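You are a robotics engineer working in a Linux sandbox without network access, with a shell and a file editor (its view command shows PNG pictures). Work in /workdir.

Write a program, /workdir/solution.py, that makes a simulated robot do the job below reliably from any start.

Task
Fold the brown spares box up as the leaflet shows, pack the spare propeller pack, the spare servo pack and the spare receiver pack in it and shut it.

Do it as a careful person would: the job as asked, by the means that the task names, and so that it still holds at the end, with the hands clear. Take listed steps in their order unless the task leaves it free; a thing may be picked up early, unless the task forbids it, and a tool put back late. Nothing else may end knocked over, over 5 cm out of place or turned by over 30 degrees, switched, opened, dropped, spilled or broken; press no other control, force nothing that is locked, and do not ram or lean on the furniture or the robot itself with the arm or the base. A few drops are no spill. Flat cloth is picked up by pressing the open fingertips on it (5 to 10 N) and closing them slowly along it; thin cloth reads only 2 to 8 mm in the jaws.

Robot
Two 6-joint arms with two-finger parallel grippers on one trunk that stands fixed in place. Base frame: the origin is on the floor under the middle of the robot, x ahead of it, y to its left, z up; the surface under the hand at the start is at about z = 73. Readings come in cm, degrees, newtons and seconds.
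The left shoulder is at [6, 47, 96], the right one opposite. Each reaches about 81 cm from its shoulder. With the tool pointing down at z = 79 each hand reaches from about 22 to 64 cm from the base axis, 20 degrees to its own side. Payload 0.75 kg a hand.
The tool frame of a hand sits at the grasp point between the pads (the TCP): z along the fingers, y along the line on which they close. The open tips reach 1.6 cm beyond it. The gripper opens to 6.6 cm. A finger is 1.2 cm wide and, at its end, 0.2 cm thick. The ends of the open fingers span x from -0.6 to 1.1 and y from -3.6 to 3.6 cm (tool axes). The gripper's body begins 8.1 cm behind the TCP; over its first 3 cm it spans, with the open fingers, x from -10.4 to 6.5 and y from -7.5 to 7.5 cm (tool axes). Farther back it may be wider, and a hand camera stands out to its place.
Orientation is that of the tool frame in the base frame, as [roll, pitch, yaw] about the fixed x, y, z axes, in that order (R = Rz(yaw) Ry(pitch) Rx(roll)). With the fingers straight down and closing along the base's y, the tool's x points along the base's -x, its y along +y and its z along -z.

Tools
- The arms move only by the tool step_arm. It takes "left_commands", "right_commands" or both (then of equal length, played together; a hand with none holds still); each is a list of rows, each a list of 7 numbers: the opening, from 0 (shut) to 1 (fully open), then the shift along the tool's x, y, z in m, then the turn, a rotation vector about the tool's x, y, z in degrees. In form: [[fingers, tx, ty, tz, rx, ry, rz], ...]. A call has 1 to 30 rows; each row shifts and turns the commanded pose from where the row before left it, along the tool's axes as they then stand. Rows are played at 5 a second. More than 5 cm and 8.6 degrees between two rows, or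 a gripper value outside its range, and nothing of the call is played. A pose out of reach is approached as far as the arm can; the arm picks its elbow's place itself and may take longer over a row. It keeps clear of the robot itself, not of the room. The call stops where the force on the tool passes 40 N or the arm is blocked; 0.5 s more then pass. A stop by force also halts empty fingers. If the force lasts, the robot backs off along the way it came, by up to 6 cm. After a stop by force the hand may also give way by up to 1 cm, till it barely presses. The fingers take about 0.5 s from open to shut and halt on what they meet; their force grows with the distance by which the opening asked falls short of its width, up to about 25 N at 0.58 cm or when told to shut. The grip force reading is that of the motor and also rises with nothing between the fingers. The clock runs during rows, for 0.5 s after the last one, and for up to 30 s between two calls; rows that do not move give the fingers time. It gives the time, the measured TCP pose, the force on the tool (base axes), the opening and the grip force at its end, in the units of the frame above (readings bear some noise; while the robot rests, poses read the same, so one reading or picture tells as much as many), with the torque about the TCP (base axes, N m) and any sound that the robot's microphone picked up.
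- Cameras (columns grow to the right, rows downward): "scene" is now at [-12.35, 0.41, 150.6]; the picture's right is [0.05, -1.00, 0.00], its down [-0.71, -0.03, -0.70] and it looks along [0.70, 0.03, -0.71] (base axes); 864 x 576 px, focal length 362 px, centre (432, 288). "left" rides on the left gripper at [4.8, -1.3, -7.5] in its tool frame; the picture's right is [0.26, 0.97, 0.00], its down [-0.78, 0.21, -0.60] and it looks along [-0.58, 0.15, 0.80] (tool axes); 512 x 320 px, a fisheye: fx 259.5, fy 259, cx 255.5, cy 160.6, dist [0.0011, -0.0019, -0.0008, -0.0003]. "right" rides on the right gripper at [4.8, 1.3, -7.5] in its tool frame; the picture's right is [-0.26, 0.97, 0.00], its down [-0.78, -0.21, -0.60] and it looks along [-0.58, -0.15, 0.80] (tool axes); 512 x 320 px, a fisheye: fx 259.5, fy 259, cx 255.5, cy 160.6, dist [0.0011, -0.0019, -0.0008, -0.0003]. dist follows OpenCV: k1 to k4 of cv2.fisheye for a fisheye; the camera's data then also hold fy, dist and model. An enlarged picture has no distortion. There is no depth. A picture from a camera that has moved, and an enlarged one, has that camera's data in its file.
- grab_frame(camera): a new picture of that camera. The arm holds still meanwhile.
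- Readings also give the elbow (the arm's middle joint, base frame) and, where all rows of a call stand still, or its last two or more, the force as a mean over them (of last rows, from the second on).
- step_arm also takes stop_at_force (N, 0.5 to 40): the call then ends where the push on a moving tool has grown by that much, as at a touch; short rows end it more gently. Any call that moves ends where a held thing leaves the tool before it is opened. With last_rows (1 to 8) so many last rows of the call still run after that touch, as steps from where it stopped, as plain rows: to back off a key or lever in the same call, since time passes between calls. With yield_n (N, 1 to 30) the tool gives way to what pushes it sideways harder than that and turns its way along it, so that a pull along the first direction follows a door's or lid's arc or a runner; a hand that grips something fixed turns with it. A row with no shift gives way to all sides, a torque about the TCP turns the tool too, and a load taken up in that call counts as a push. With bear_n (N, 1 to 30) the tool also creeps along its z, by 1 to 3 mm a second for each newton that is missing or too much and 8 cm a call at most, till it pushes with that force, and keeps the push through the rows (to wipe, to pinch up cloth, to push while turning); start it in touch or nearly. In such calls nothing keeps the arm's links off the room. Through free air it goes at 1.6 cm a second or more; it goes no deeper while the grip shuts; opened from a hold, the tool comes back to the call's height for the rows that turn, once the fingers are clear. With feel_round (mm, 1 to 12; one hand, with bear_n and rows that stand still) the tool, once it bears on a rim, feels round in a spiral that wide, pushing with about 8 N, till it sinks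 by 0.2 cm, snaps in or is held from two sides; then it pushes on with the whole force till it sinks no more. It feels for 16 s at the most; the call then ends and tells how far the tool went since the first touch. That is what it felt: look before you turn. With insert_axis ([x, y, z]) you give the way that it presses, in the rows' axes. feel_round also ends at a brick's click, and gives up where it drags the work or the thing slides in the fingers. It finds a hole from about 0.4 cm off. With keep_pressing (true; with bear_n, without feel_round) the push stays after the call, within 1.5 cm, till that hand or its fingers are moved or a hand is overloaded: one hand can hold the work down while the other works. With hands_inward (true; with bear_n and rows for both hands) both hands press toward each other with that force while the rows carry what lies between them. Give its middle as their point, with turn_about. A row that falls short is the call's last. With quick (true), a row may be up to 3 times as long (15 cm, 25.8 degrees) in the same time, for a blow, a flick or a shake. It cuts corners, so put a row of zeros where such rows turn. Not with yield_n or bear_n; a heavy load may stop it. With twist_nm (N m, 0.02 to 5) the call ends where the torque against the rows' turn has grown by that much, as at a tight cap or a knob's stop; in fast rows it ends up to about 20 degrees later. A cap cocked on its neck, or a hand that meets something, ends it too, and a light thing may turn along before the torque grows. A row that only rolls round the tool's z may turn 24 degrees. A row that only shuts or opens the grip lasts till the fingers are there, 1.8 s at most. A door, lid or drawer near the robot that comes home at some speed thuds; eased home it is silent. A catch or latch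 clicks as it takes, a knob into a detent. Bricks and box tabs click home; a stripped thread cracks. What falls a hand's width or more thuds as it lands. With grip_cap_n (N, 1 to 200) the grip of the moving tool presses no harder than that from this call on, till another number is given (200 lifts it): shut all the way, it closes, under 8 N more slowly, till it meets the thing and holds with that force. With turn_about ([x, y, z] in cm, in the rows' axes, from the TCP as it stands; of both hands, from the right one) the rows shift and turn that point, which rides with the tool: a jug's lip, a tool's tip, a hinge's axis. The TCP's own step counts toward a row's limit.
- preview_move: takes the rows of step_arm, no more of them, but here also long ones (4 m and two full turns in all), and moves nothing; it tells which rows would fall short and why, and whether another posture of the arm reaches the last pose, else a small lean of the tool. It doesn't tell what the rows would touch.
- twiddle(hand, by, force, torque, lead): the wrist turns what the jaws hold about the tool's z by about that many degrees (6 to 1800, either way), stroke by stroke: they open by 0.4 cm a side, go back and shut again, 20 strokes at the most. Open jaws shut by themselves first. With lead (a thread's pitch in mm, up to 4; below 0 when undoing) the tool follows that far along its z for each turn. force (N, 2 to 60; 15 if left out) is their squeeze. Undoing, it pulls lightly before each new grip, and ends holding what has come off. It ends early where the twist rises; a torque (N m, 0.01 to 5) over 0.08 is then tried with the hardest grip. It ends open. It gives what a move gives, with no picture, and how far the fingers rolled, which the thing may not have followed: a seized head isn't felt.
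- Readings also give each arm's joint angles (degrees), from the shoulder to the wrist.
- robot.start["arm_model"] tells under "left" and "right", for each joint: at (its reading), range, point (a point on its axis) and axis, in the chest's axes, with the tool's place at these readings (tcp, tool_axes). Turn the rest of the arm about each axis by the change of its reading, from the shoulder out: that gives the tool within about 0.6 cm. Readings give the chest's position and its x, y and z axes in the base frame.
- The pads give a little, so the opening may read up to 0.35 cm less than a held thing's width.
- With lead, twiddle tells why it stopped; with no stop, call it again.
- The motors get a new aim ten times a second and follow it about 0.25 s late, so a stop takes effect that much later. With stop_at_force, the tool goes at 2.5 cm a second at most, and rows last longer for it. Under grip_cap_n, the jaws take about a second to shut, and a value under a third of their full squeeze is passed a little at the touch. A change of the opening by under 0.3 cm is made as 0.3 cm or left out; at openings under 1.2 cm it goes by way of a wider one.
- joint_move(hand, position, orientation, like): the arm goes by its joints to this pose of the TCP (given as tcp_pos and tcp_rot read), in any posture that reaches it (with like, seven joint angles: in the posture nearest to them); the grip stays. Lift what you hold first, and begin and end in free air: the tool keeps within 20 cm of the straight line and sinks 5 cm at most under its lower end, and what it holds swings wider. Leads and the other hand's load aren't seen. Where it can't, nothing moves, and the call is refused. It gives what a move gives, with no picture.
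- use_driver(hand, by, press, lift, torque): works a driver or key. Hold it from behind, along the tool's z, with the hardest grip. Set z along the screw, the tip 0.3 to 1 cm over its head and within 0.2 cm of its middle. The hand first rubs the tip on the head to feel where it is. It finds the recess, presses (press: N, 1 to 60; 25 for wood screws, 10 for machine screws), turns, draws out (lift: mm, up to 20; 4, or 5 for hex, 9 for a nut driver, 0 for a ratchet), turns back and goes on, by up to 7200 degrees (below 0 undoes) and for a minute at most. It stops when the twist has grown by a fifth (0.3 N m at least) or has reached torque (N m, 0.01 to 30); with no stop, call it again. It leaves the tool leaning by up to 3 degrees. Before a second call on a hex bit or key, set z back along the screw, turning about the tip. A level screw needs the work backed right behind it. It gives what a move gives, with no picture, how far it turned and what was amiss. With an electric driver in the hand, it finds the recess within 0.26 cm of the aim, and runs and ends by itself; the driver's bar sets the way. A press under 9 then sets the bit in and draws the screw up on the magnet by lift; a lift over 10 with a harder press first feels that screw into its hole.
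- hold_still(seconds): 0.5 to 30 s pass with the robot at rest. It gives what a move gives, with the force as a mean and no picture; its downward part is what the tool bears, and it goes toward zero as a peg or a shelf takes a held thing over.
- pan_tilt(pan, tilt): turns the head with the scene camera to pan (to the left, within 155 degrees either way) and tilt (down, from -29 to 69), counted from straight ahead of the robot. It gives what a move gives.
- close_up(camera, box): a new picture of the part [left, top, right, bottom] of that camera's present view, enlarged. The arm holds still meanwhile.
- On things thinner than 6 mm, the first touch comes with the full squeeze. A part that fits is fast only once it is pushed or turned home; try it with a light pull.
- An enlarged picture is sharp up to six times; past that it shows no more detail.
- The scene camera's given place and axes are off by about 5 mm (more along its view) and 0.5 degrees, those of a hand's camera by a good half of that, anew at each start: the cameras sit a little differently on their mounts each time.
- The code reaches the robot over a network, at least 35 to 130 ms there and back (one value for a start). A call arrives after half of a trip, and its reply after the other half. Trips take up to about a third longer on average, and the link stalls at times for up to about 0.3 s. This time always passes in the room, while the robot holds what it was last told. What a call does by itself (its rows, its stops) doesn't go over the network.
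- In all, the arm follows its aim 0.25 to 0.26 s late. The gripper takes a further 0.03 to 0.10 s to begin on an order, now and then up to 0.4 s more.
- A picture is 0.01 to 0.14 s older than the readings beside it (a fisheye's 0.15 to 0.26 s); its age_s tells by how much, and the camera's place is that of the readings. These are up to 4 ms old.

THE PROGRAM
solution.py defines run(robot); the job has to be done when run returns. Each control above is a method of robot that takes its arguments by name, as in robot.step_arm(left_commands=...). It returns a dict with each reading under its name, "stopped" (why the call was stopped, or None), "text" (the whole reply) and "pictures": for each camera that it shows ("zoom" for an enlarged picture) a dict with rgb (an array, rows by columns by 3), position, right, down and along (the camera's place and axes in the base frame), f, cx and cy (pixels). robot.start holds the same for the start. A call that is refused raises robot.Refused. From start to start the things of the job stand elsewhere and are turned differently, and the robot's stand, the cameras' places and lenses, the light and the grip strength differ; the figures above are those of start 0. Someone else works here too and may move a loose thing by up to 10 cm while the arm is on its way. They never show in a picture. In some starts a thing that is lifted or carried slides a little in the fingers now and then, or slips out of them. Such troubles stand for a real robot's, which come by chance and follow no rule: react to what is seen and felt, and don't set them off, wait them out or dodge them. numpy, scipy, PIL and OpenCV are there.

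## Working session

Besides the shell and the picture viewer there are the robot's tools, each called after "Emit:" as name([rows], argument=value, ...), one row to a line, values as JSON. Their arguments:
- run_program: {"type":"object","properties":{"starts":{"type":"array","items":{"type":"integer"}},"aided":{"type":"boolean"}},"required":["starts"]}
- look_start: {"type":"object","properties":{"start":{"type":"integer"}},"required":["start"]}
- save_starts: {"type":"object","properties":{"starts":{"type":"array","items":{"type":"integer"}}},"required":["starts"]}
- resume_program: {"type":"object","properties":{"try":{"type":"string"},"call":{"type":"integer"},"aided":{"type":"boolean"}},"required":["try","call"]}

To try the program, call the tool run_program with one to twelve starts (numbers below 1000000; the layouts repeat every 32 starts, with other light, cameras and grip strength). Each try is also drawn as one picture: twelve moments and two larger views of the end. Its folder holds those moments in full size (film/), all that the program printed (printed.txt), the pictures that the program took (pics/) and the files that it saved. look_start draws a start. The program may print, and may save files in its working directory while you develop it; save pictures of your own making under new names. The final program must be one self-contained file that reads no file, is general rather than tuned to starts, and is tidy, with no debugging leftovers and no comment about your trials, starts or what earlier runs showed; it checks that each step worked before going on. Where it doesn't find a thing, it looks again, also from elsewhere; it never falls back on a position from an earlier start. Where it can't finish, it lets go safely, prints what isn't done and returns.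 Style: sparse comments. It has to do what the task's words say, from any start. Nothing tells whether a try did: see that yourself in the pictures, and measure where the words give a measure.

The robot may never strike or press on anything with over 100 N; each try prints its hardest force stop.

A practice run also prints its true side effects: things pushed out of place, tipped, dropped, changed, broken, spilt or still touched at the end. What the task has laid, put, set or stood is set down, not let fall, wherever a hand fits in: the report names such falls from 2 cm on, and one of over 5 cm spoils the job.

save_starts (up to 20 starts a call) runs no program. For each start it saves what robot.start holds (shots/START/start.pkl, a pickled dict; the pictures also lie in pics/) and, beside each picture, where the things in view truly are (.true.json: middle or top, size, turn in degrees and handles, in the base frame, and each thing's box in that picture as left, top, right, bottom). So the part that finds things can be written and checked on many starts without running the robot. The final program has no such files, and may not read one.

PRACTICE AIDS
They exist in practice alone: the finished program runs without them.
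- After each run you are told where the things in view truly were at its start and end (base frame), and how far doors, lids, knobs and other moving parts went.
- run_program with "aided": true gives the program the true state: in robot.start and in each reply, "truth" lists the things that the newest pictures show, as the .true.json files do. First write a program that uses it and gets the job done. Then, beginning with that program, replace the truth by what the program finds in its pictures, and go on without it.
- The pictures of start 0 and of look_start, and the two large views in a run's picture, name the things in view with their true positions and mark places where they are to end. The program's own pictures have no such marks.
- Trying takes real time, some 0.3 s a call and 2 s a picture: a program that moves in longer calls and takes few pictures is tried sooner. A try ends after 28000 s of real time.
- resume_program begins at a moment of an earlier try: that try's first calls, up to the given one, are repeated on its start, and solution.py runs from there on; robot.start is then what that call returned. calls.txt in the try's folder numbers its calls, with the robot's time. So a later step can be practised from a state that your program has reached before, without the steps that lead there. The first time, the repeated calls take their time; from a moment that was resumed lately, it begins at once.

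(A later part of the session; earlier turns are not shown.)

```bash
cd /workdir && wc -l src/*.py && cat src/a_kin.py src/b_motion.py src/c_blank.py
```

```text
   72 src/a_kin.py
  178 src/b_motion.py
   84 src/c_blank.py
  302 src/d_see.py
  162 src/e_job.py
  319 src/f_fold.py
  183 src/g_back.py
  308 src/h_pack.py
   46 src/y_run.py
   13 src/z_main.py
 1667 total
import contextlib
import functools
import itertools
import re

import cv2
import numpy as np
from scipy.spatial.transform import Rotation as Rot

UPPER, FORE, HAND, BEND = 30.585, 30.0, 19.97, np.radians(11.23)
TOOL = np.array([[0, 0, 1.], [0, 1, 0], [-1, 0, 0]])
LIMITS = np.radians([[-175, 175], [-104, 70], [2, 178], [-175, 175], [-105, 126], [-175, 175]])


def rx(a):
    c, s = np.cos(a), np.sin(a)
    return np.array([[1, 0, 0], [0, c, -s], [0, s, c]])


def ry(a):
    c, s = np.cos(a), np.sin(a)
    return np.array([[c, 0, s], [0, 1, 0], [-s, 0, c]])


def rz(a):
    c, s = np.cos(a), np.sin(a)
    return np.array([[c, -s, 0], [s, c, 0], [0, 0, 1]])


def wrap(a):
    return (a + np.pi) % (2 * np.pi) - np.pi


class Chain:
    def __init__(self, shoulder):
        self.s = np.array(shoulder, float)

    def fk(self, q, jac=False):
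        A = rz(q[0])
        elbow = self.s + A @ ry(q[1] + BEND) @ [0, 0, UPPER]
        B = A @ ry(q[1] + q[2] - np.pi / 2)
        wrist = elbow + B[:, 0] * FORE
        C = B @ rx(q[3])
        D = C @ ry(q[4])
        p = wrist + D[:, 0] * HAND
        R = D @ rx(q[5]) @ TOOL
        if not jac:
            return p, R
        axes = np.array([[0, 0, 1], A[:, 1], A[:, 1], B[:, 0], C[:, 1], D[:, 0]])
        pts = np.array([self.s, self.s, elbow, wrist, wrist, wrist])
        return p, R, np.vstack([np.cross(axes, p - pts).T, axes.T])

    def ik(self, p, R, near=None):
        w = p - R[:, 2] * HAND - self.s
        d = np.linalg.norm(w)
        if d > UPPER + FORE - 0.02:
            return None
        q0 = np.arctan2(w[1], w[0])
        up = np.arctan2(w[2], np.hypot(w[0], w[1]))
        a = np.arccos((UPPER ** 2 + d * d - FORE ** 2) / (2 * UPPER * d))
        b = np.arccos((FORE ** 2 + d * d - UPPER ** 2) / (2 * FORE * d))
        q1 = np.pi / 2 - up - a - BEND
        q2 = b - up - q1 + np.pi / 2
        M = (rz(q0) @ ry(b - up)).T @ R @ TOOL.T
        q4 = np.arccos(np.clip(M[0, 0], -1, 1))
        q3, q5 = np.arctan2(M[1, 0], -M[2, 0]), np.arctan2(M[0, 1], M[0, 2])
        q = np.array([q0, q1, q2, q3, q4, q5])
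        if near is not None:
            f = np.array([q0, q1, q2, wrap(q3 + np.pi), -q4, wrap(q5 + np.pi)])
            if np.abs(f - near).sum() < np.abs(q - near).sum():
                return f
        return q


TIP, JAW, OPEN = np.array([0.25, 0, 1.6]), 3.3, 6.6
STIFF = np.array([72, 225, 240, 58, 85, 20])
UP, NONE = np.array([0, 0, 1.]), np.zeros(3)


class Stuck(Exception):
    pass


def unit(v):
    return np.asarray(v, float) / np.linalg.norm(v)


def tan(degrees):
    return np.tan(np.radians(degrees))


def sincos(degrees):
    return np.sin(np.radians(degrees)), np.cos(np.radians(degrees))


def spin(axis, degrees):
    return Rot.from_rotvec(unit(axis) * np.radians(degrees)).as_matrix()


def tool(along, across):
    z = unit(along)
    y = unit(np.asarray(across, float) - z * (z @ across))
    return np.c_[np.cross(y, z), y, z]


def turn_between(A, B):
    return Rot.from_matrix(A.T @ B).as_rotvec()


class Hand:
    """Plans in true fingertip poses; commands allow for joint offsets, sag, friction and a wanted push."""

    def __init__(self, side, name):
        self.side, self.name = side, name
        self.chain = Chain([6, 47 * side, 96])
        self.signs = np.array([-side, 1, 1, -side, 1, -side])
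        self.fix = np.zeros(15)  # shift and turn of the camera, joint offsets, shift of the shoulder
        self.cmd = self.tip = self.R = self.q = None
        self.lead, self.force, self.grip = np.zeros(6), NONE, 1.0

    def corrected(self, q, p, R, fix):
        (p0, R0), (p1, R1) = self.chain.fk(q), self.chain.fk(q + np.radians(fix[6:12]))
        return p1 + fix[12:] + R1 @ R0.T @ (p - p0), R1 @ R0.T @ R

    def joints(self, tip, R, near=None):
        q = self.chain.ik(tip - R @ TIP - self.fix[12:], R, near)
        if q is None:
            raise Stuck(f'the {self.name} hand cannot reach {np.round(tip)}')
        return q - np.radians(self.fix[6:12])

    def finger(self, which):
        return self.at + self.facing[:, 1] * which * self.gap / 2

    def sag(self, q):
        _, R, J = self.chain.fk(q, True)
        lever = J[2] + np.cross(J[3:].T, -12 * R[:, 2])[:, 2]
        return np.radians(lever * [0, 0.025, 0.016, 0.1, 0.06, 0]), lever, R, J

    def command(self, q, force):
        sag, lever, R, J = self.sag(q)
        band = np.radians([0.27, 0.014 * abs(lever[1]), 0.34, 0.12, 0.15, 0.12])
        self.lead = np.clip(self.lead + 4 * (q - self.q), -band, band)
        self.q = q
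        aim = q + sag + self.lead + (J[:3] + np.cross(J[3:].T, R @ TIP).T).T @ force / 100 / STIFF
        if (aim < LIMITS[:, 0]).any() or (aim > LIMITS[:, 1]).any():
            raise Stuck(f'the {self.name} arm is at the end of a joint')
        return self.chain.fk(aim)

    def restart(self, q, tip, R):
        self.q, self.tip, self.R, self.lead, self.force = q, tip, R, np.zeros(6), NONE
        self.cmd = self.command(q, NONE)

    def rows(self, path):
        out = []
        for w in path:
            R, force, grip = w.get('R', self.R), w.get('force', self.force), w.get('grip', self.grip)
            tip = w.get('tip', self.tip) - R[:, 1] * w.get('finger', 0) * JAW * grip
            t0, R0, f0, g0 = self.tip, self.R, self.force, self.grip
            turn = turn_between(R0, R)
            n = max(np.linalg.norm(tip - t0) * 5 / w.get('speed', 10), np.degrees(np.linalg.norm(turn)) / 6.5,
                    np.linalg.norm(force - f0) / 3, w.get('rows', 1))
            for s in np.linspace(0, 1, int(np.ceil(n - 1e-6)) + 1)[1:]:
                q = self.joints(t0 + (tip - t0) * s, R0 @ Rot.from_rotvec(turn * s).as_matrix(), self.q)
                out.append((g0 + (grip - g0) * s, *self.command(q, f0 + (force - f0) * s)))
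            self.tip, self.R, self.force, self.grip = tip, R, force, grip
        return out


def relative_rows(start, poses, flip):
    rows, (p0, R0) = [], start
    for grip, p, R in poses:
        step, turn = p - p0, turn_between(R0, R)
        m = int(np.ceil(max(np.linalg.norm(step) / 4.8, np.degrees(np.linalg.norm(turn)) / 8.4, 1e-6)))
        for _ in range(m):
            shift, roll = flip @ R0.T @ step / m / 100, flip[1, 1] * flip @ np.degrees(turn / m)
            rows.append([float(v) for v in (np.clip(grip, 0, 1), *shift, *roll)])
            R0 = R0 @ Rot.from_rotvec(turn / m).as_matrix()
        p0 = p
    return rows


class Rig:
    """Hand A works at the front of the box, B at the lid. With mirrored, left and right swap."""

    def __init__(self, robot, reply, mirrored=False):
        self.robot, self.clicks = robot, 0
        self.flip = np.diag([1., -1 if mirrored else 1, 1])
        self.hands = self.A, self.B = [Hand(side, 'left' if side * self.flip[1, 1] > 0 else 'right') for side in (1, -1)]
        self.head, self.last = np.zeros(6), reply
        self.sync()

    def call(self, control, **arguments):
        try:
            reply = getattr(self.robot, control)(**arguments)
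        except self.robot.Refused as refusal:
            raise Stuck(f'{control} was refused: {refusal}') from None
        self.clicks += reply['text'].count('click')
        if 'left_tcp_pos' in reply:
            self.read(reply)
        return reply

    def read(self, reply):
        self.last, M = reply, self.flip
        for h in self.hands:
            h.now = np.radians(np.delete(reply[h.name + '_joint angles'], 2)) * h.signs
            R = M @ Rot.from_euler('xyz', reply[h.name + '_tcp_rot'], degrees=True).as_matrix() @ M
            p, h.facing = h.corrected(h.now, M @ reply[h.name + '_tcp_pos'], R, h.fix)
            h.at, h.gap = p + h.facing @ TIP, reply[h.name + '_finger_gap']
            h.felt = M @ reply.get(h.name + '_mean force', reply[h.name + '_wrist_force'])

    def sync(self):
        self.read(self.last)
        for h in self.hands:
            h.restart(h.now, h.at, h.facing)

    def jump(self, h, tip, R):
        h.restart(h.joints(tip, R), tip, R)
        (p, R), M = h.cmd, self.flip
        reply = self.call('joint_move', hand=h.name, position=(M @ p).tolist(), orientation=Rot.from_matrix(M @ R @ M).as_euler('xyz', degrees=True).tolist(),
                          like=np.insert(np.degrees(h.q) * h.signs, 2, 0).tolist())
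        if reply['stopped']:
            raise Stuck(reply['stopped'])

    def move(self, a=(), b=(), **options):
        poses = {h: h.rows(path) for h, path in zip(self.hands, (a, b)) if len(path) or h.force.any()}
        n = max(map(len, poses.values()))
        for h, p in poses.items():
            p += [p[-1] if p else (h.grip, *h.cmd)] * (n - len(p))
        k = 0
        while k < n:
            for size in range(min(30, n - k), 0, -1):
                rows = {h: relative_rows(h.cmd, p[k:k + size], self.flip) for h, p in poses.items()}
                count = max(map(len, rows.values()))
                if count <= 30:
                    break
            reply = self.call('step_arm', **{h.name + '_commands': r + [[r[-1][0]] + [0] * 6] * (count - len(r)) for h, r in rows.items()}, **options)
            stopped = reply['stopped'] or next((line for line in reply['text'].splitlines() if 'out of reach' in line), '')
            if 'left the tool' in stopped:
                for h in poses:
                    h.cmd = h.chain.fk(h.now + h.sag(h.now)[0])
                k += max(1, min(size, int(re.search(r'row (\d+)', stopped)[1])) - 1)
            elif stopped:
                raise Stuck(stopped)
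            else:
                k += size
                for h, p in poses.items():
                    h.cmd = p[k - 1][1:]

    def go(self, h, path, **options):
        self.move(*((path, ()) if h is self.A else ((), path)), **options)


TABLE, CARD = 73.0, 0.3


def blank_panels():
    """name: (parent, a point of the crease, its axis, outline), in the flat blank's axes: x to the right, y to the lid."""
    X, Y = np.eye(3)[:2]

    def both(*half):
        return [*half, *((-x, y) for x, y in half[::-1])]
    panels = {
        'base': (None, None, None, both((8.65, -9.15), (8.65, 9.15))),
        'front': ('base', (0, -9.15), -X, both((8.8, -13.85), (8.8, -9.15))),
        'top': ('front', (0, -13.85), -X, both((8.5, -14.55), (8.5, -13.85))),
        'inner': ('top', (0, -14.55), -X, both((3.15, -19.15), (3.3, -19.45), (6.3, -19.45), (6.45, -19.15), (8.1, -19.15), (8.4, -14.55))),
        'back': ('base', (0, 9.15), X, both((8.65, 9.15), (8.65, 13.85))),
        'lid': ('back', (0, 13.85), X, both((8.25, 13.85), (8.25, 31.15))),
        'flap': ('lid', (0, 31.15), X, both((7.7, 31.15), (6.55, 34.9)))}
    for s in (1, -1):
        for name, parent, point, axis, outline in (
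                ('side', 'base', (8.65, 0), -s * Y, [(8.65, -8.85), (13.4, -8.85), (13.4, 8.8), (8.65, 8.8)]),
                ('front ear', ('side', s), (0, -8.85), -X, [(8.9, -14.92), (12.1, -14.92), (13.15, -12.9), (13.15, -8.85), (8.9, -8.85)]),
                ('back ear', ('side', s), (0, 8.8), X, [(9, 8.8), (13.17, 8.8), (13.17, 12.25), (12.15, 14.15), (9, 14.15)]),
                ('wing', 'lid', (8.25, 0), -s * Y, [(8.25, 14.45), (9.05, 14.6), (9.85, 15.15), (10.95, 16.45), (12.1, 18.6), (12.1, 28.9), (8.25, 30.3)])):
            panels[name, s] = (parent, (point[0] * s, point[1]), axis, [(x * s, y) for x, y in outline[::s]])
    return panels


def rim_samples(step=.55):
    rows = []
    for k, outline in enumerate(OUTLINES):
        for a, b in zip(outline, np.roll(outline, -1, 0)):
            length, t = np.linalg.norm(b - a), unit(b - a)
            n = round(length / step) if length > .5 else 0
            rows += [(k, *(a + (b - a) * (i + .5) / n), CARD / 2, *t, 0, t[1], -t[0], 0, 0, 0, 1) for i in range(n)]
    rows = np.array(rows)
    return rows[:, 0].astype(int), rows[:, 1:].reshape(-1, 4, 3)


PANELS = blank_panels()
NAMES = list(PANELS)
OUTLINES = [np.array(panel[3], float) for panel in PANELS.values()]
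RIM_PANEL, RIM = rim_samples()  # for each sample: point, tangent, outward normal, face normal


def shape_of(pose, angles):
    """Each panel's turn and shift, for the base at pose (x, y, yaw) and the creases at these angles."""
    placed = {'base': (rz(np.radians(pose[2])), np.array([pose[0], pose[1], TABLE]))}
    for name in NAMES[1:]:
        parent, point, axis, _ = PANELS[name]
        R, t = placed[parent]
        S, c = (rx(np.radians(angles.get(name, 0)) * axis[0]) if axis[0] else ry(np.radians(angles.get(name, 0)) * axis[1])), np.array([*point, CARD / 2])
        placed[name] = (R @ S, t + R @ (c - S @ c))
    return [np.array(part) for part in zip(*placed.values())]


def points(shape, panel, local):
    return np.einsum('nij,nj->ni', shape[0][panel], local) + shape[1][panel]


def corners(shape):
    return [np.c_[outline, np.full(len(outline), CARD / 2)] @ R.T + t for outline, R, t in zip(OUTLINES, *shape)]


def inside(outline, xy):
    (xa, ya), (xb, yb) = outline.T[..., None], np.roll(outline, -1, 0).T[..., None]
    x, y = xy.T
    return (((ya > y) != (yb > y)) & (x < xa + (y - ya) * (xb - xa) / (yb - ya + 1e-12))).sum(0) % 2 == 1


def cast(shape, eye, X):
    """How far beyond X each ray from the eye first meets card."""
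    far = np.linalg.norm(X - eye, axis=1)
    depth = np.full(len(X), np.inf)
    for outline, R, t in zip(OUTLINES, *shape):
        o, d = (eye - t) @ R, (X - eye) @ R / far[:, None]
        for z in (0, CARD / 2, CARD):
            s = (z - o[2]) / (d[:, 2] + 1e-12)
            xy = o[:2] + d[:, :2] * s[:, None]
            near = np.flatnonzero((s > 0) & (s < depth) & (xy > outline.min(0)).all(1) & (xy < outline.max(0)).all(1))
            near = near[inside(outline, xy[near])]
            depth[near] = s[near]
    return depth - far
```

```bash
cd /workdir && cat src/d_see.py
```

```text
def block(*spans):
    return np.stack(np.meshgrid(*spans), -1).reshape(-1, 3).astype(float)


def arm_parts(h, fingers_only=False):
    """Convex parts of an arm as it stands."""
    levels = [block((x0, x1), (0, y), [z]) for z, x0, x1, y in ((1.6, -.3, .8, .25), (-1.5, -1.4, 1.8, 1.3), (-4.6, -2.6, 3.1, 2.7), (-7.3, -2.6, 3.1, 2.7))]
    parts = [(np.vstack(levels[k:k + 2]) + [0, h.gap / 2, 0]) * [1, s, 1] for k in range(3) for s in (1, -1)]
    if not fingers_only:
        parts += [block((-4.3, 2.3), (-7.5, 7.5), (-7.3, -11)), block((-11, 1.5), (-2.5, 2.5), (-9.5, -14)),
                  block((2, 6.5), (-2.6, 2.6), (-6.4, -10)), block((-3, 3), (-3, 3), (-11, -23))]
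    parts = [h.at + (part - TIP) @ h.facing.T for part in parts]
    if not fingers_only:
        forearm = rz(h.now[0]) @ ry(h.now[1] + h.now[2] - np.pi / 2)
        parts.append(h.at - h.facing[:, 2] * (HAND + TIP[2]) + block((-FORE - 3, 0), (-4, 4), (-4, 4)) @ forearm.T)
    return parts


class View:
    def __init__(self, rig, picture, hand=None):
        self.rgb = rgb = picture['rgb'].astype(np.float32)
        self.size, grey = np.array(rgb.shape[1::-1]), rgb.mean(2)
        self.yellow = cv2.GaussianBlur(rgb[..., :2].min(2) - rgb[..., 2], (0, 0), .8)
        self.card = self.yellow + cv2.GaussianBlur(grey, (0, 0), .8) / 4
        self.light = cv2.GaussianBlur(np.log(grey + 12), (0, 0), .8)
        self.f = np.array([picture['f'], picture.get('fy', picture['f'])])
        self.c, self.dist = np.array([picture['cx'], picture['cy']]), picture.get('dist')
        axes = Rot.from_matrix(np.c_[picture['right'], picture['down'], picture['along']]).as_matrix()
        self.read = rig.flip @ picture['position'], rig.flip @ axes
        self.hand, self.q = hand, hand and hand.now
        self.place(hand.fix if hand else rig.head)
        self.hidden = np.zeros(grey.shape, np.uint8)
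        for h in rig.hands:
            for part in arm_parts(h, h is hand):
                if h is hand or ((part - self.p) @ self.R[:, 2]).max() > 0:
                    hull = cv2.convexHull(np.clip(self.project(part), -3000, 3000).astype(np.int32))
                    cv2.polylines(cv2.fillConvexPoly(self.hidden, hull, 1), [hull], True, 1, 12)

    def place(self, fix):
        p, R = self.hand.corrected(self.q, *self.read, fix) if self.hand else self.read
        self.p, self.R = p + R @ fix[:3], R @ Rot.from_rotvec(fix[3:6], degrees=True).as_matrix()

    def project(self, X):
        v = (X - self.p) @ self.R
        if self.dist is None:
            return v[..., :2] / np.maximum(v[..., 2:], 1e-3) * self.f + self.c
        r = np.linalg.norm(v[..., :2], axis=-1, keepdims=True) + 1e-9
        t = np.arctan2(r, v[..., 2:])
        t = t * (1 + sum(k * np.minimum(t, 1.5) ** (2 * i + 2) for i, k in enumerate(self.dist)))
        return v[..., :2] / r * t * self.f + self.c

    def ground(self, uv, z):
        """Where the ray through a pixel comes down to height z."""
        m = (uv - self.c) / self.f
        r = np.linalg.norm(m) + 1e-9
        ray = self.R @ ([*m, 1] if self.dist is None else [*m / r * np.sin(r), np.cos(r)])
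        return self.p + ray * (z - self.p[2]) / ray[2] if ray[2] < -.1 else None

    def sample(self, image, uv):
        flat = uv.reshape(len(uv), -1, 2).astype(np.float32)
        values = cv2.remap(image, flat[..., 0], flat[..., 1], cv2.INTER_LINEAR, borderMode=cv2.BORDER_REPLICATE)
        return values.reshape(uv.shape[:-1] + image.shape[2:])

    def shows(self, uv):
        k = np.clip(uv, 0, self.size - 1).astype(int)
        return ((uv > 3) & (uv < self.size - 4)).all(-1) & (self.hidden[k[..., 1], k[..., 0]] == 0)


class Edges:
    """Finds the card's rim in a view, within reach (cm) of where the shape puts it.

    Against the table it shows as a step in colour, against other card as the dashed line of the cut flutes."""

    def __init__(self, shape, view, reach, panels=None):
        i = np.arange(len(RIM)) if panels is None else np.flatnonzero(np.isin(RIM_PANEL, panels))
        X = points(shape, RIM_PANEL[i], RIM[i, 0])
        i, X = (part[view.shows(view.project(X))] for part in (i, X))
        T, N, F = np.einsum('nij,nkj->kni', shape[0][RIM_PANEL[i]], RIM[i, 1:])
        ray = (X - view.p) / np.linalg.norm(X - view.p, axis=1)[:, None]
        cut = -(N * ray).sum(1)
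        face = np.sign(cut * (F * ray).sum(1))[:, None]
        out = np.cross(T, ray)
        out *= np.sign((out * (N + face * F)).sum(1))[:, None] / np.linalg.norm(out, axis=1)[:, None]
        depth = cast(shape, view.p, np.vstack([X + face * F * CARD / 2 + out * d for d in (.03, .2, .45)])).reshape(3, -1)
        dashed = np.isfinite(depth[1])
        local = RIM[i, 0] + face * ~dashed[:, None] * UP * CARD / 2
        X = points(shape, RIM_PANEL[i], local)
        uv = view.project(X)
        t = (view.project(X + .1 * T) - uv) * 10
        n = t[:, ::-1] * [1, -1] / np.linalg.norm(t, axis=1)[:, None]
        scale = ((view.project(X + .1 * out) - uv) * n).sum(1) * 10
        n, scale = n * np.sign(scale)[:, None], np.abs(scale)
        keep = (depth[:2] > .25).all(0) & np.where(dashed, cut * CARD * scale > 2, np.isinf(depth[2]))
        i, local, uv, t, n, scale, dashed = (part[keep] for part in (i, local, uv, t, n, scale, dashed))
        step = n * np.maximum(reach * scale / 8, .5)[:, None]
        offset, found = self.search(view, uv, step, t, dashed) if len(i) else (np.zeros(0), np.zeros(0, bool))
        goal = uv + step * offset[:, None]
        self.view, self.expected, self.seen = view, RIM_PANEL[i], found & view.shows(goal)
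        self.panel, self.local, self.goal, self.normal = (part[self.seen] for part in (RIM_PANEL[i], local, goal, n / scale[:, None]))
        self.uv, self.dashed, self.index = uv, dashed, i

    @staticmethod
    def search(view, uv, step, t, dashed):
        k = np.arange(-11, 12)
        patch = uv[:, None, None] + step[:, None, None] * k[:, None, None] + t[:, None, None] * np.linspace(-.4, .4, 9)[:, None]
        card, rough = view.sample(view.card, patch).max(2), view.sample(view.light, patch).std(2)
        drop = (card[:, :-4] + card[:, 1:-3] - card[:, 3:-1] - card[:, 4:]) / 2
        ridge = (rough[:, 1:-3] + rough[:, 2:-2] + rough[:, 3:-1]) / 3 - rough.min(1)[:, None]
        strength, k = np.where(dashed[:, None], ridge / .12, drop / 11), k[2:-2]
        best = (strength * (1 - .4 * (k / 9) ** 2))[:, 1:-1].argmax(1) + 1
        a, b, c = (strength[np.arange(len(uv)), best + j] for j in (-1, 0, 1))
        return k[best] + np.clip((a - c) / (2 * np.minimum(a - 2 * b + c, -1e-3)), -1, 1), (b > 1) & (b > .95 * np.maximum(a, c))

    def errors(self, shape):
        return ((self.view.project(points(shape, self.panel, self.local)) - self.goal) * self.normal).sum(1)


def solve(residual, x, spread, rounds=4):
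    """Gauss-Newton with a robust loss, and a prior of that spread around zero."""
    for _ in range(rounds):
        r = residual(x)
        J = np.array([residual(x + d) - r for d in np.diag(spread * 1e-3)]).T * 1e3
        w = 1 / (1 + r * r)
        x = x - np.linalg.solve(J.T @ (J * w[:, None]) + np.eye(len(x)), J.T @ (w * r) + x / spread) * spread
    return x


CELL = .5
GRID = np.stack([*np.meshgrid(np.arange(10, 85, CELL), np.arange(-65, 65, CELL), indexing='ij')], -1)


def from_above(view, image):
    uv = view.project(np.dstack([GRID, np.full(GRID.shape[:2], TABLE)]))
    return view.sample(image, uv), view.shows(uv)


def fill(canvas, xy, origin):
    return cv2.fillPoly(canvas, [np.round((xy[:, :2] - origin)[:, ::-1] / CELL * 8).astype(np.int32)], 1, shift=3)


def span(name, low, high):
    return [{name: angle} for angle in np.arange(low, high + .1, 1. if name in ('back', 'lid') else 3.)]


class Box:
    def __init__(self):
        self.pose, self.angles = np.array([42., 0, 180]), dict.fromkeys(NAMES[1:], 0.)
        self.locked, self.found = set(), []

    def frame(self):
        R, c = rz(np.radians(self.pose[2])), np.array([*self.pose[:2], TABLE])
        return (lambda x, y, z=0: c + R @ [x, y, z]), R[:, 0], R[:, 1]

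    def shape(self):
        return shape_of(self.pose, self.angles)

    def sweep(self, view, options=({},), turn=180):
        """Tries the silhouette all over the table, turned by up to so much and with each set of crease angles."""
        yellow, shown = from_above(view, view.yellow)
        desk = (abs(GRID - [44, 0]) < [20, 38]).all(2)
        votes = np.where(shown, np.where(yellow > np.percentile(yellow[desk], 20) + 22, 1, -.6), -.2).astype(np.float32)
        best, centre, angles = -np.inf, self.pose[:2], self.angles
        for yaw, option in itertools.product(self.pose[2] + np.arange(-turn, turn, 3), options):
            stamp = np.zeros((181, 181), np.float32)
            for X in corners(shape_of([*centre, yaw], {**angles, **option})):
                fill(stamp, view.p + (X - view.p) * (view.p[2] - TABLE) / (view.p[2] - X[:, 2:]), centre - 90 * CELL)
            _, score, _, (col, row) = cv2.minMaxLoc(cv2.filter2D(votes, -1, stamp, borderType=cv2.BORDER_CONSTANT), desk.astype(np.uint8))
            if score > best:
                best, self.pose, self.angles = score, np.array([*GRID[row, col], yaw]), {**angles, **option}

    def scan(self, views, options):
        """Of these sets of crease angles, takes the one that the views bear out best."""
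        moved = [k for k, name in enumerate(NAMES) if name in options[0] or PANELS[name][0] in options[0]]

        def score(option):
            shape = shape_of(self.pose, {**self.angles, **option})
            found = [Edges(shape, view, .3, moved) for view in views]
            change = max(abs(angle - self.angles[name]) for name, angle in option.items())
            return sum(np.exp(-(e.errors(shape) / .25) ** 2).sum() - .3 * len(e.seen) for e in found) - change / 30
        self.angles.update(max(options, key=score))

    def fit(self, views, reaches=(.6, .4, .25), creases=True):
        """Fits the pose and the bent creases, and tells what share of the rim lies where it should."""
        free = [name for name, angle in self.angles.items() if angle and creases and name not in self.locked]
        pose, angles = self.pose, np.array([self.angles[name] for name in free])
        x, spread = np.zeros(3 + len(free)), np.array([1, 1, 3] + [3.] * len(free))

        def shape(x):
            return shape_of(pose + x[:3], {**self.angles, **dict(zip(free, angles + x[3:]))})

        def residual(x):
            trial = shape(x)
            return np.concatenate([e.errors(trial) for e in found]) / (reach / 3)
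        for reach in reaches:
            found = [Edges(shape(x), view, reach) for view in views]
            x = solve(residual, x, spread, 3)
        self.pose = pose + x[:3]
        self.angles.update(zip(free, angles + x[3:]))
        self.found = found
        return (np.abs(residual(x)) < 2).sum() / max(40, sum(len(e.seen) for e in found))


def register(shape, view):
    """The rim in a hand's picture whose camera may be several degrees off, or None."""
    x = view.hand.fix[:6]

    def residual(x):
        view.place(np.r_[x, view.hand.fix[6:]])
        return edges.errors(shape) / (reach / 4)
    for reach in (3, 2.5, 1.5, .8, .4, .25, .25):
        view.place(np.r_[x, view.hand.fix[6:]])
        edges = Edges(shape, view, reach)
        x = solve(residual, x, np.array([1.5, 1.5, 1.5, 4, 4, 4]), 3)
    good = (np.abs(residual(x)) < 2).sum()
    return edges if good > max(50, .65 * len(edges.seen)) else None


def adjust(rig, box, found):
    """Fits the joint offsets, the cameras' mounts and the blank's pose to the rim as all the pictures show it."""
    pose, (A, B) = box.pose, rig.hands

    def residual(x):
        shape, fixes = shape_of(pose + x[:3], {}), {None: x[3:9], A: x[9:24], B: x[24:]}
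        for e in found:
            e.view.place(fixes[e.view.hand])
        return np.concatenate([e.errors(shape) for e in found]) / width
    x = np.r_[0, 0, 0, rig.head, A.fix, B.fix]
    spread = np.r_[1, 1, 2, .6, .6, 1.5, [.6] * 3, ([.25] * 6 + [1.5] * 3 + [4] * 3 + [.25] * 3) * 2]
    for width in (.6, .2):
        x = solve(residual, x, spread)
    box.pose, rig.head, A.fix, B.fix = pose + x[:3], x[3:9], x[9:24], x[24:]
    return np.median(np.abs(residual(x))) * width


class Pack:
    def __init__(self, name, size, channel):
        self.name, self.size, self.channel, self.pose = name, np.array(size), channel, None

    def axes(self, pose=None):
        x, y, yaw = self.pose if pose is None else pose
        return np.array([x, y, TABLE]), rz(np.radians(yaw))

    def corners(self, pose=None):
        c, R = self.axes(pose)
        return c + (block((-.5, .5), (-.5, .5), (0, 1)) * self.size) @ R.T

    def find(self, view, floor=0):
        """Fits the pack to each patch of its colour, and takes the best if it matches."""
        rgb = cv2.GaussianBlur(view.rgb, (0, 0), .6)
        r, g, b = rgb.transpose(2, 0, 1)
        excess = (.7 * r - np.maximum(g, b), .85 * g - np.maximum(r, b), .75 * b - np.maximum(r, .75 * g))[self.channel]
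        mask = (excess > 12) & (view.hidden == 0)
        _, labels, stats, middles = cv2.connectedComponentsWithStats(cv2.dilate(mask.astype(np.uint8), np.ones((5, 5))))
        turns = np.arange(24) * np.pi / 12
        ways, best = np.array([np.cos(turns), np.sin(turns)]), (.25, None)
        for k in np.argsort(-stats[1:, 4])[:8] + 1:
            centre = view.ground(middles[k], TABLE + floor + 1.5)
            if centre is None or not (15 < centre[0] < 80 and abs(centre[1]) < 62):
                continue
            scale = view.f[0] / np.linalg.norm(centre - view.p)
            pixels = np.argwhere(mask & (labels == k))[:, ::-1]
            if not .3 < len(pixels) / scale ** 2 / self.size[:2].prod() < 2:
                continue
            support = (pixels @ ways).max(0)

            def misfit(x, yaw):
                gaps = ((view.project(self.corners(x + [*centre[:2], yaw]) + floor * UP) @ ways).max(0) - support) / scale
                return gaps - np.clip(gaps.mean(), -.25, .15)
            for yaw in sorted(range(0, 180, 15), key=lambda yaw: np.abs(misfit(NONE, yaw)).sum())[:3]:
                x = solve(lambda x: misfit(x, yaw) / .3, NONE, np.array([3, 3, 30.]), 6)
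                best = min(best, (np.abs(misfit(x, yaw)).mean(), x + [*centre[:2], yaw]), key=lambda fit: fit[0])
        self.misfit = best[0]
        if best[1] is not None:
            self.pose = best[1]
        return best[1] is not None


class Table:
    """Where the top ends and where the leaflet stands."""

    def __init__(self, view, spots):
        rgb, shown = from_above(view, view.rgb)
        card = from_above(view, view.yellow)[0] > 22
        light, plain = np.log(rgb + 12), shown & (cv2.dilate(card.astype(np.uint8), np.ones((7, 7))) == 0)
        x, y = GRID[:, 0, 0], GRID[0, :, 1]

        def first_step(light, plain, places, known):
            steps = np.ma.array(light[3:] - light[:-3], mask=~(plain[3:] & plain[:-3])[..., None].repeat(3, 2))
            edge = np.linalg.norm(np.ma.median(steps, 1).filled(0), axis=1)
            beyond = (places[1:-2] > known) & (places[1:-2] < known + 25) & (edge > .04)
            return places[1:-2][beyond & (edge > .4 * edge[beyond].max())].min() if beyond.any() else known + 2
        rows = (x > 30) & (x < 60)
        self.left, self.right = (s * first_step(light[rows].swapaxes(0, 1), plain[rows].T, s * y, (s * spots[:, 1]).max() + 1) for s in (1, -1))
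        across = (y < self.left) & (y > self.right)
        self.near = -first_step(light[:, across], plain[:, across], -x, 1 - spots[:, 0].min())
        self.top = (x > self.near)[:, None] & across
        grey = rgb.mean(2)
        white = (grey > .6 * np.median(grey[card]) + .4 * np.median(grey[rows][:, across])) & ~card & shown & self.top & (x > 52)[:, None]
        _, labels, stats, _ = cv2.connectedComponentsWithStats(cv2.morphologyEx(white.astype(np.uint8), cv2.MORPH_OPEN, np.ones((3, 3))))
        self.leaflet = np.isin(labels, 1 + np.flatnonzero(stats[1:, 4] > 120))
```

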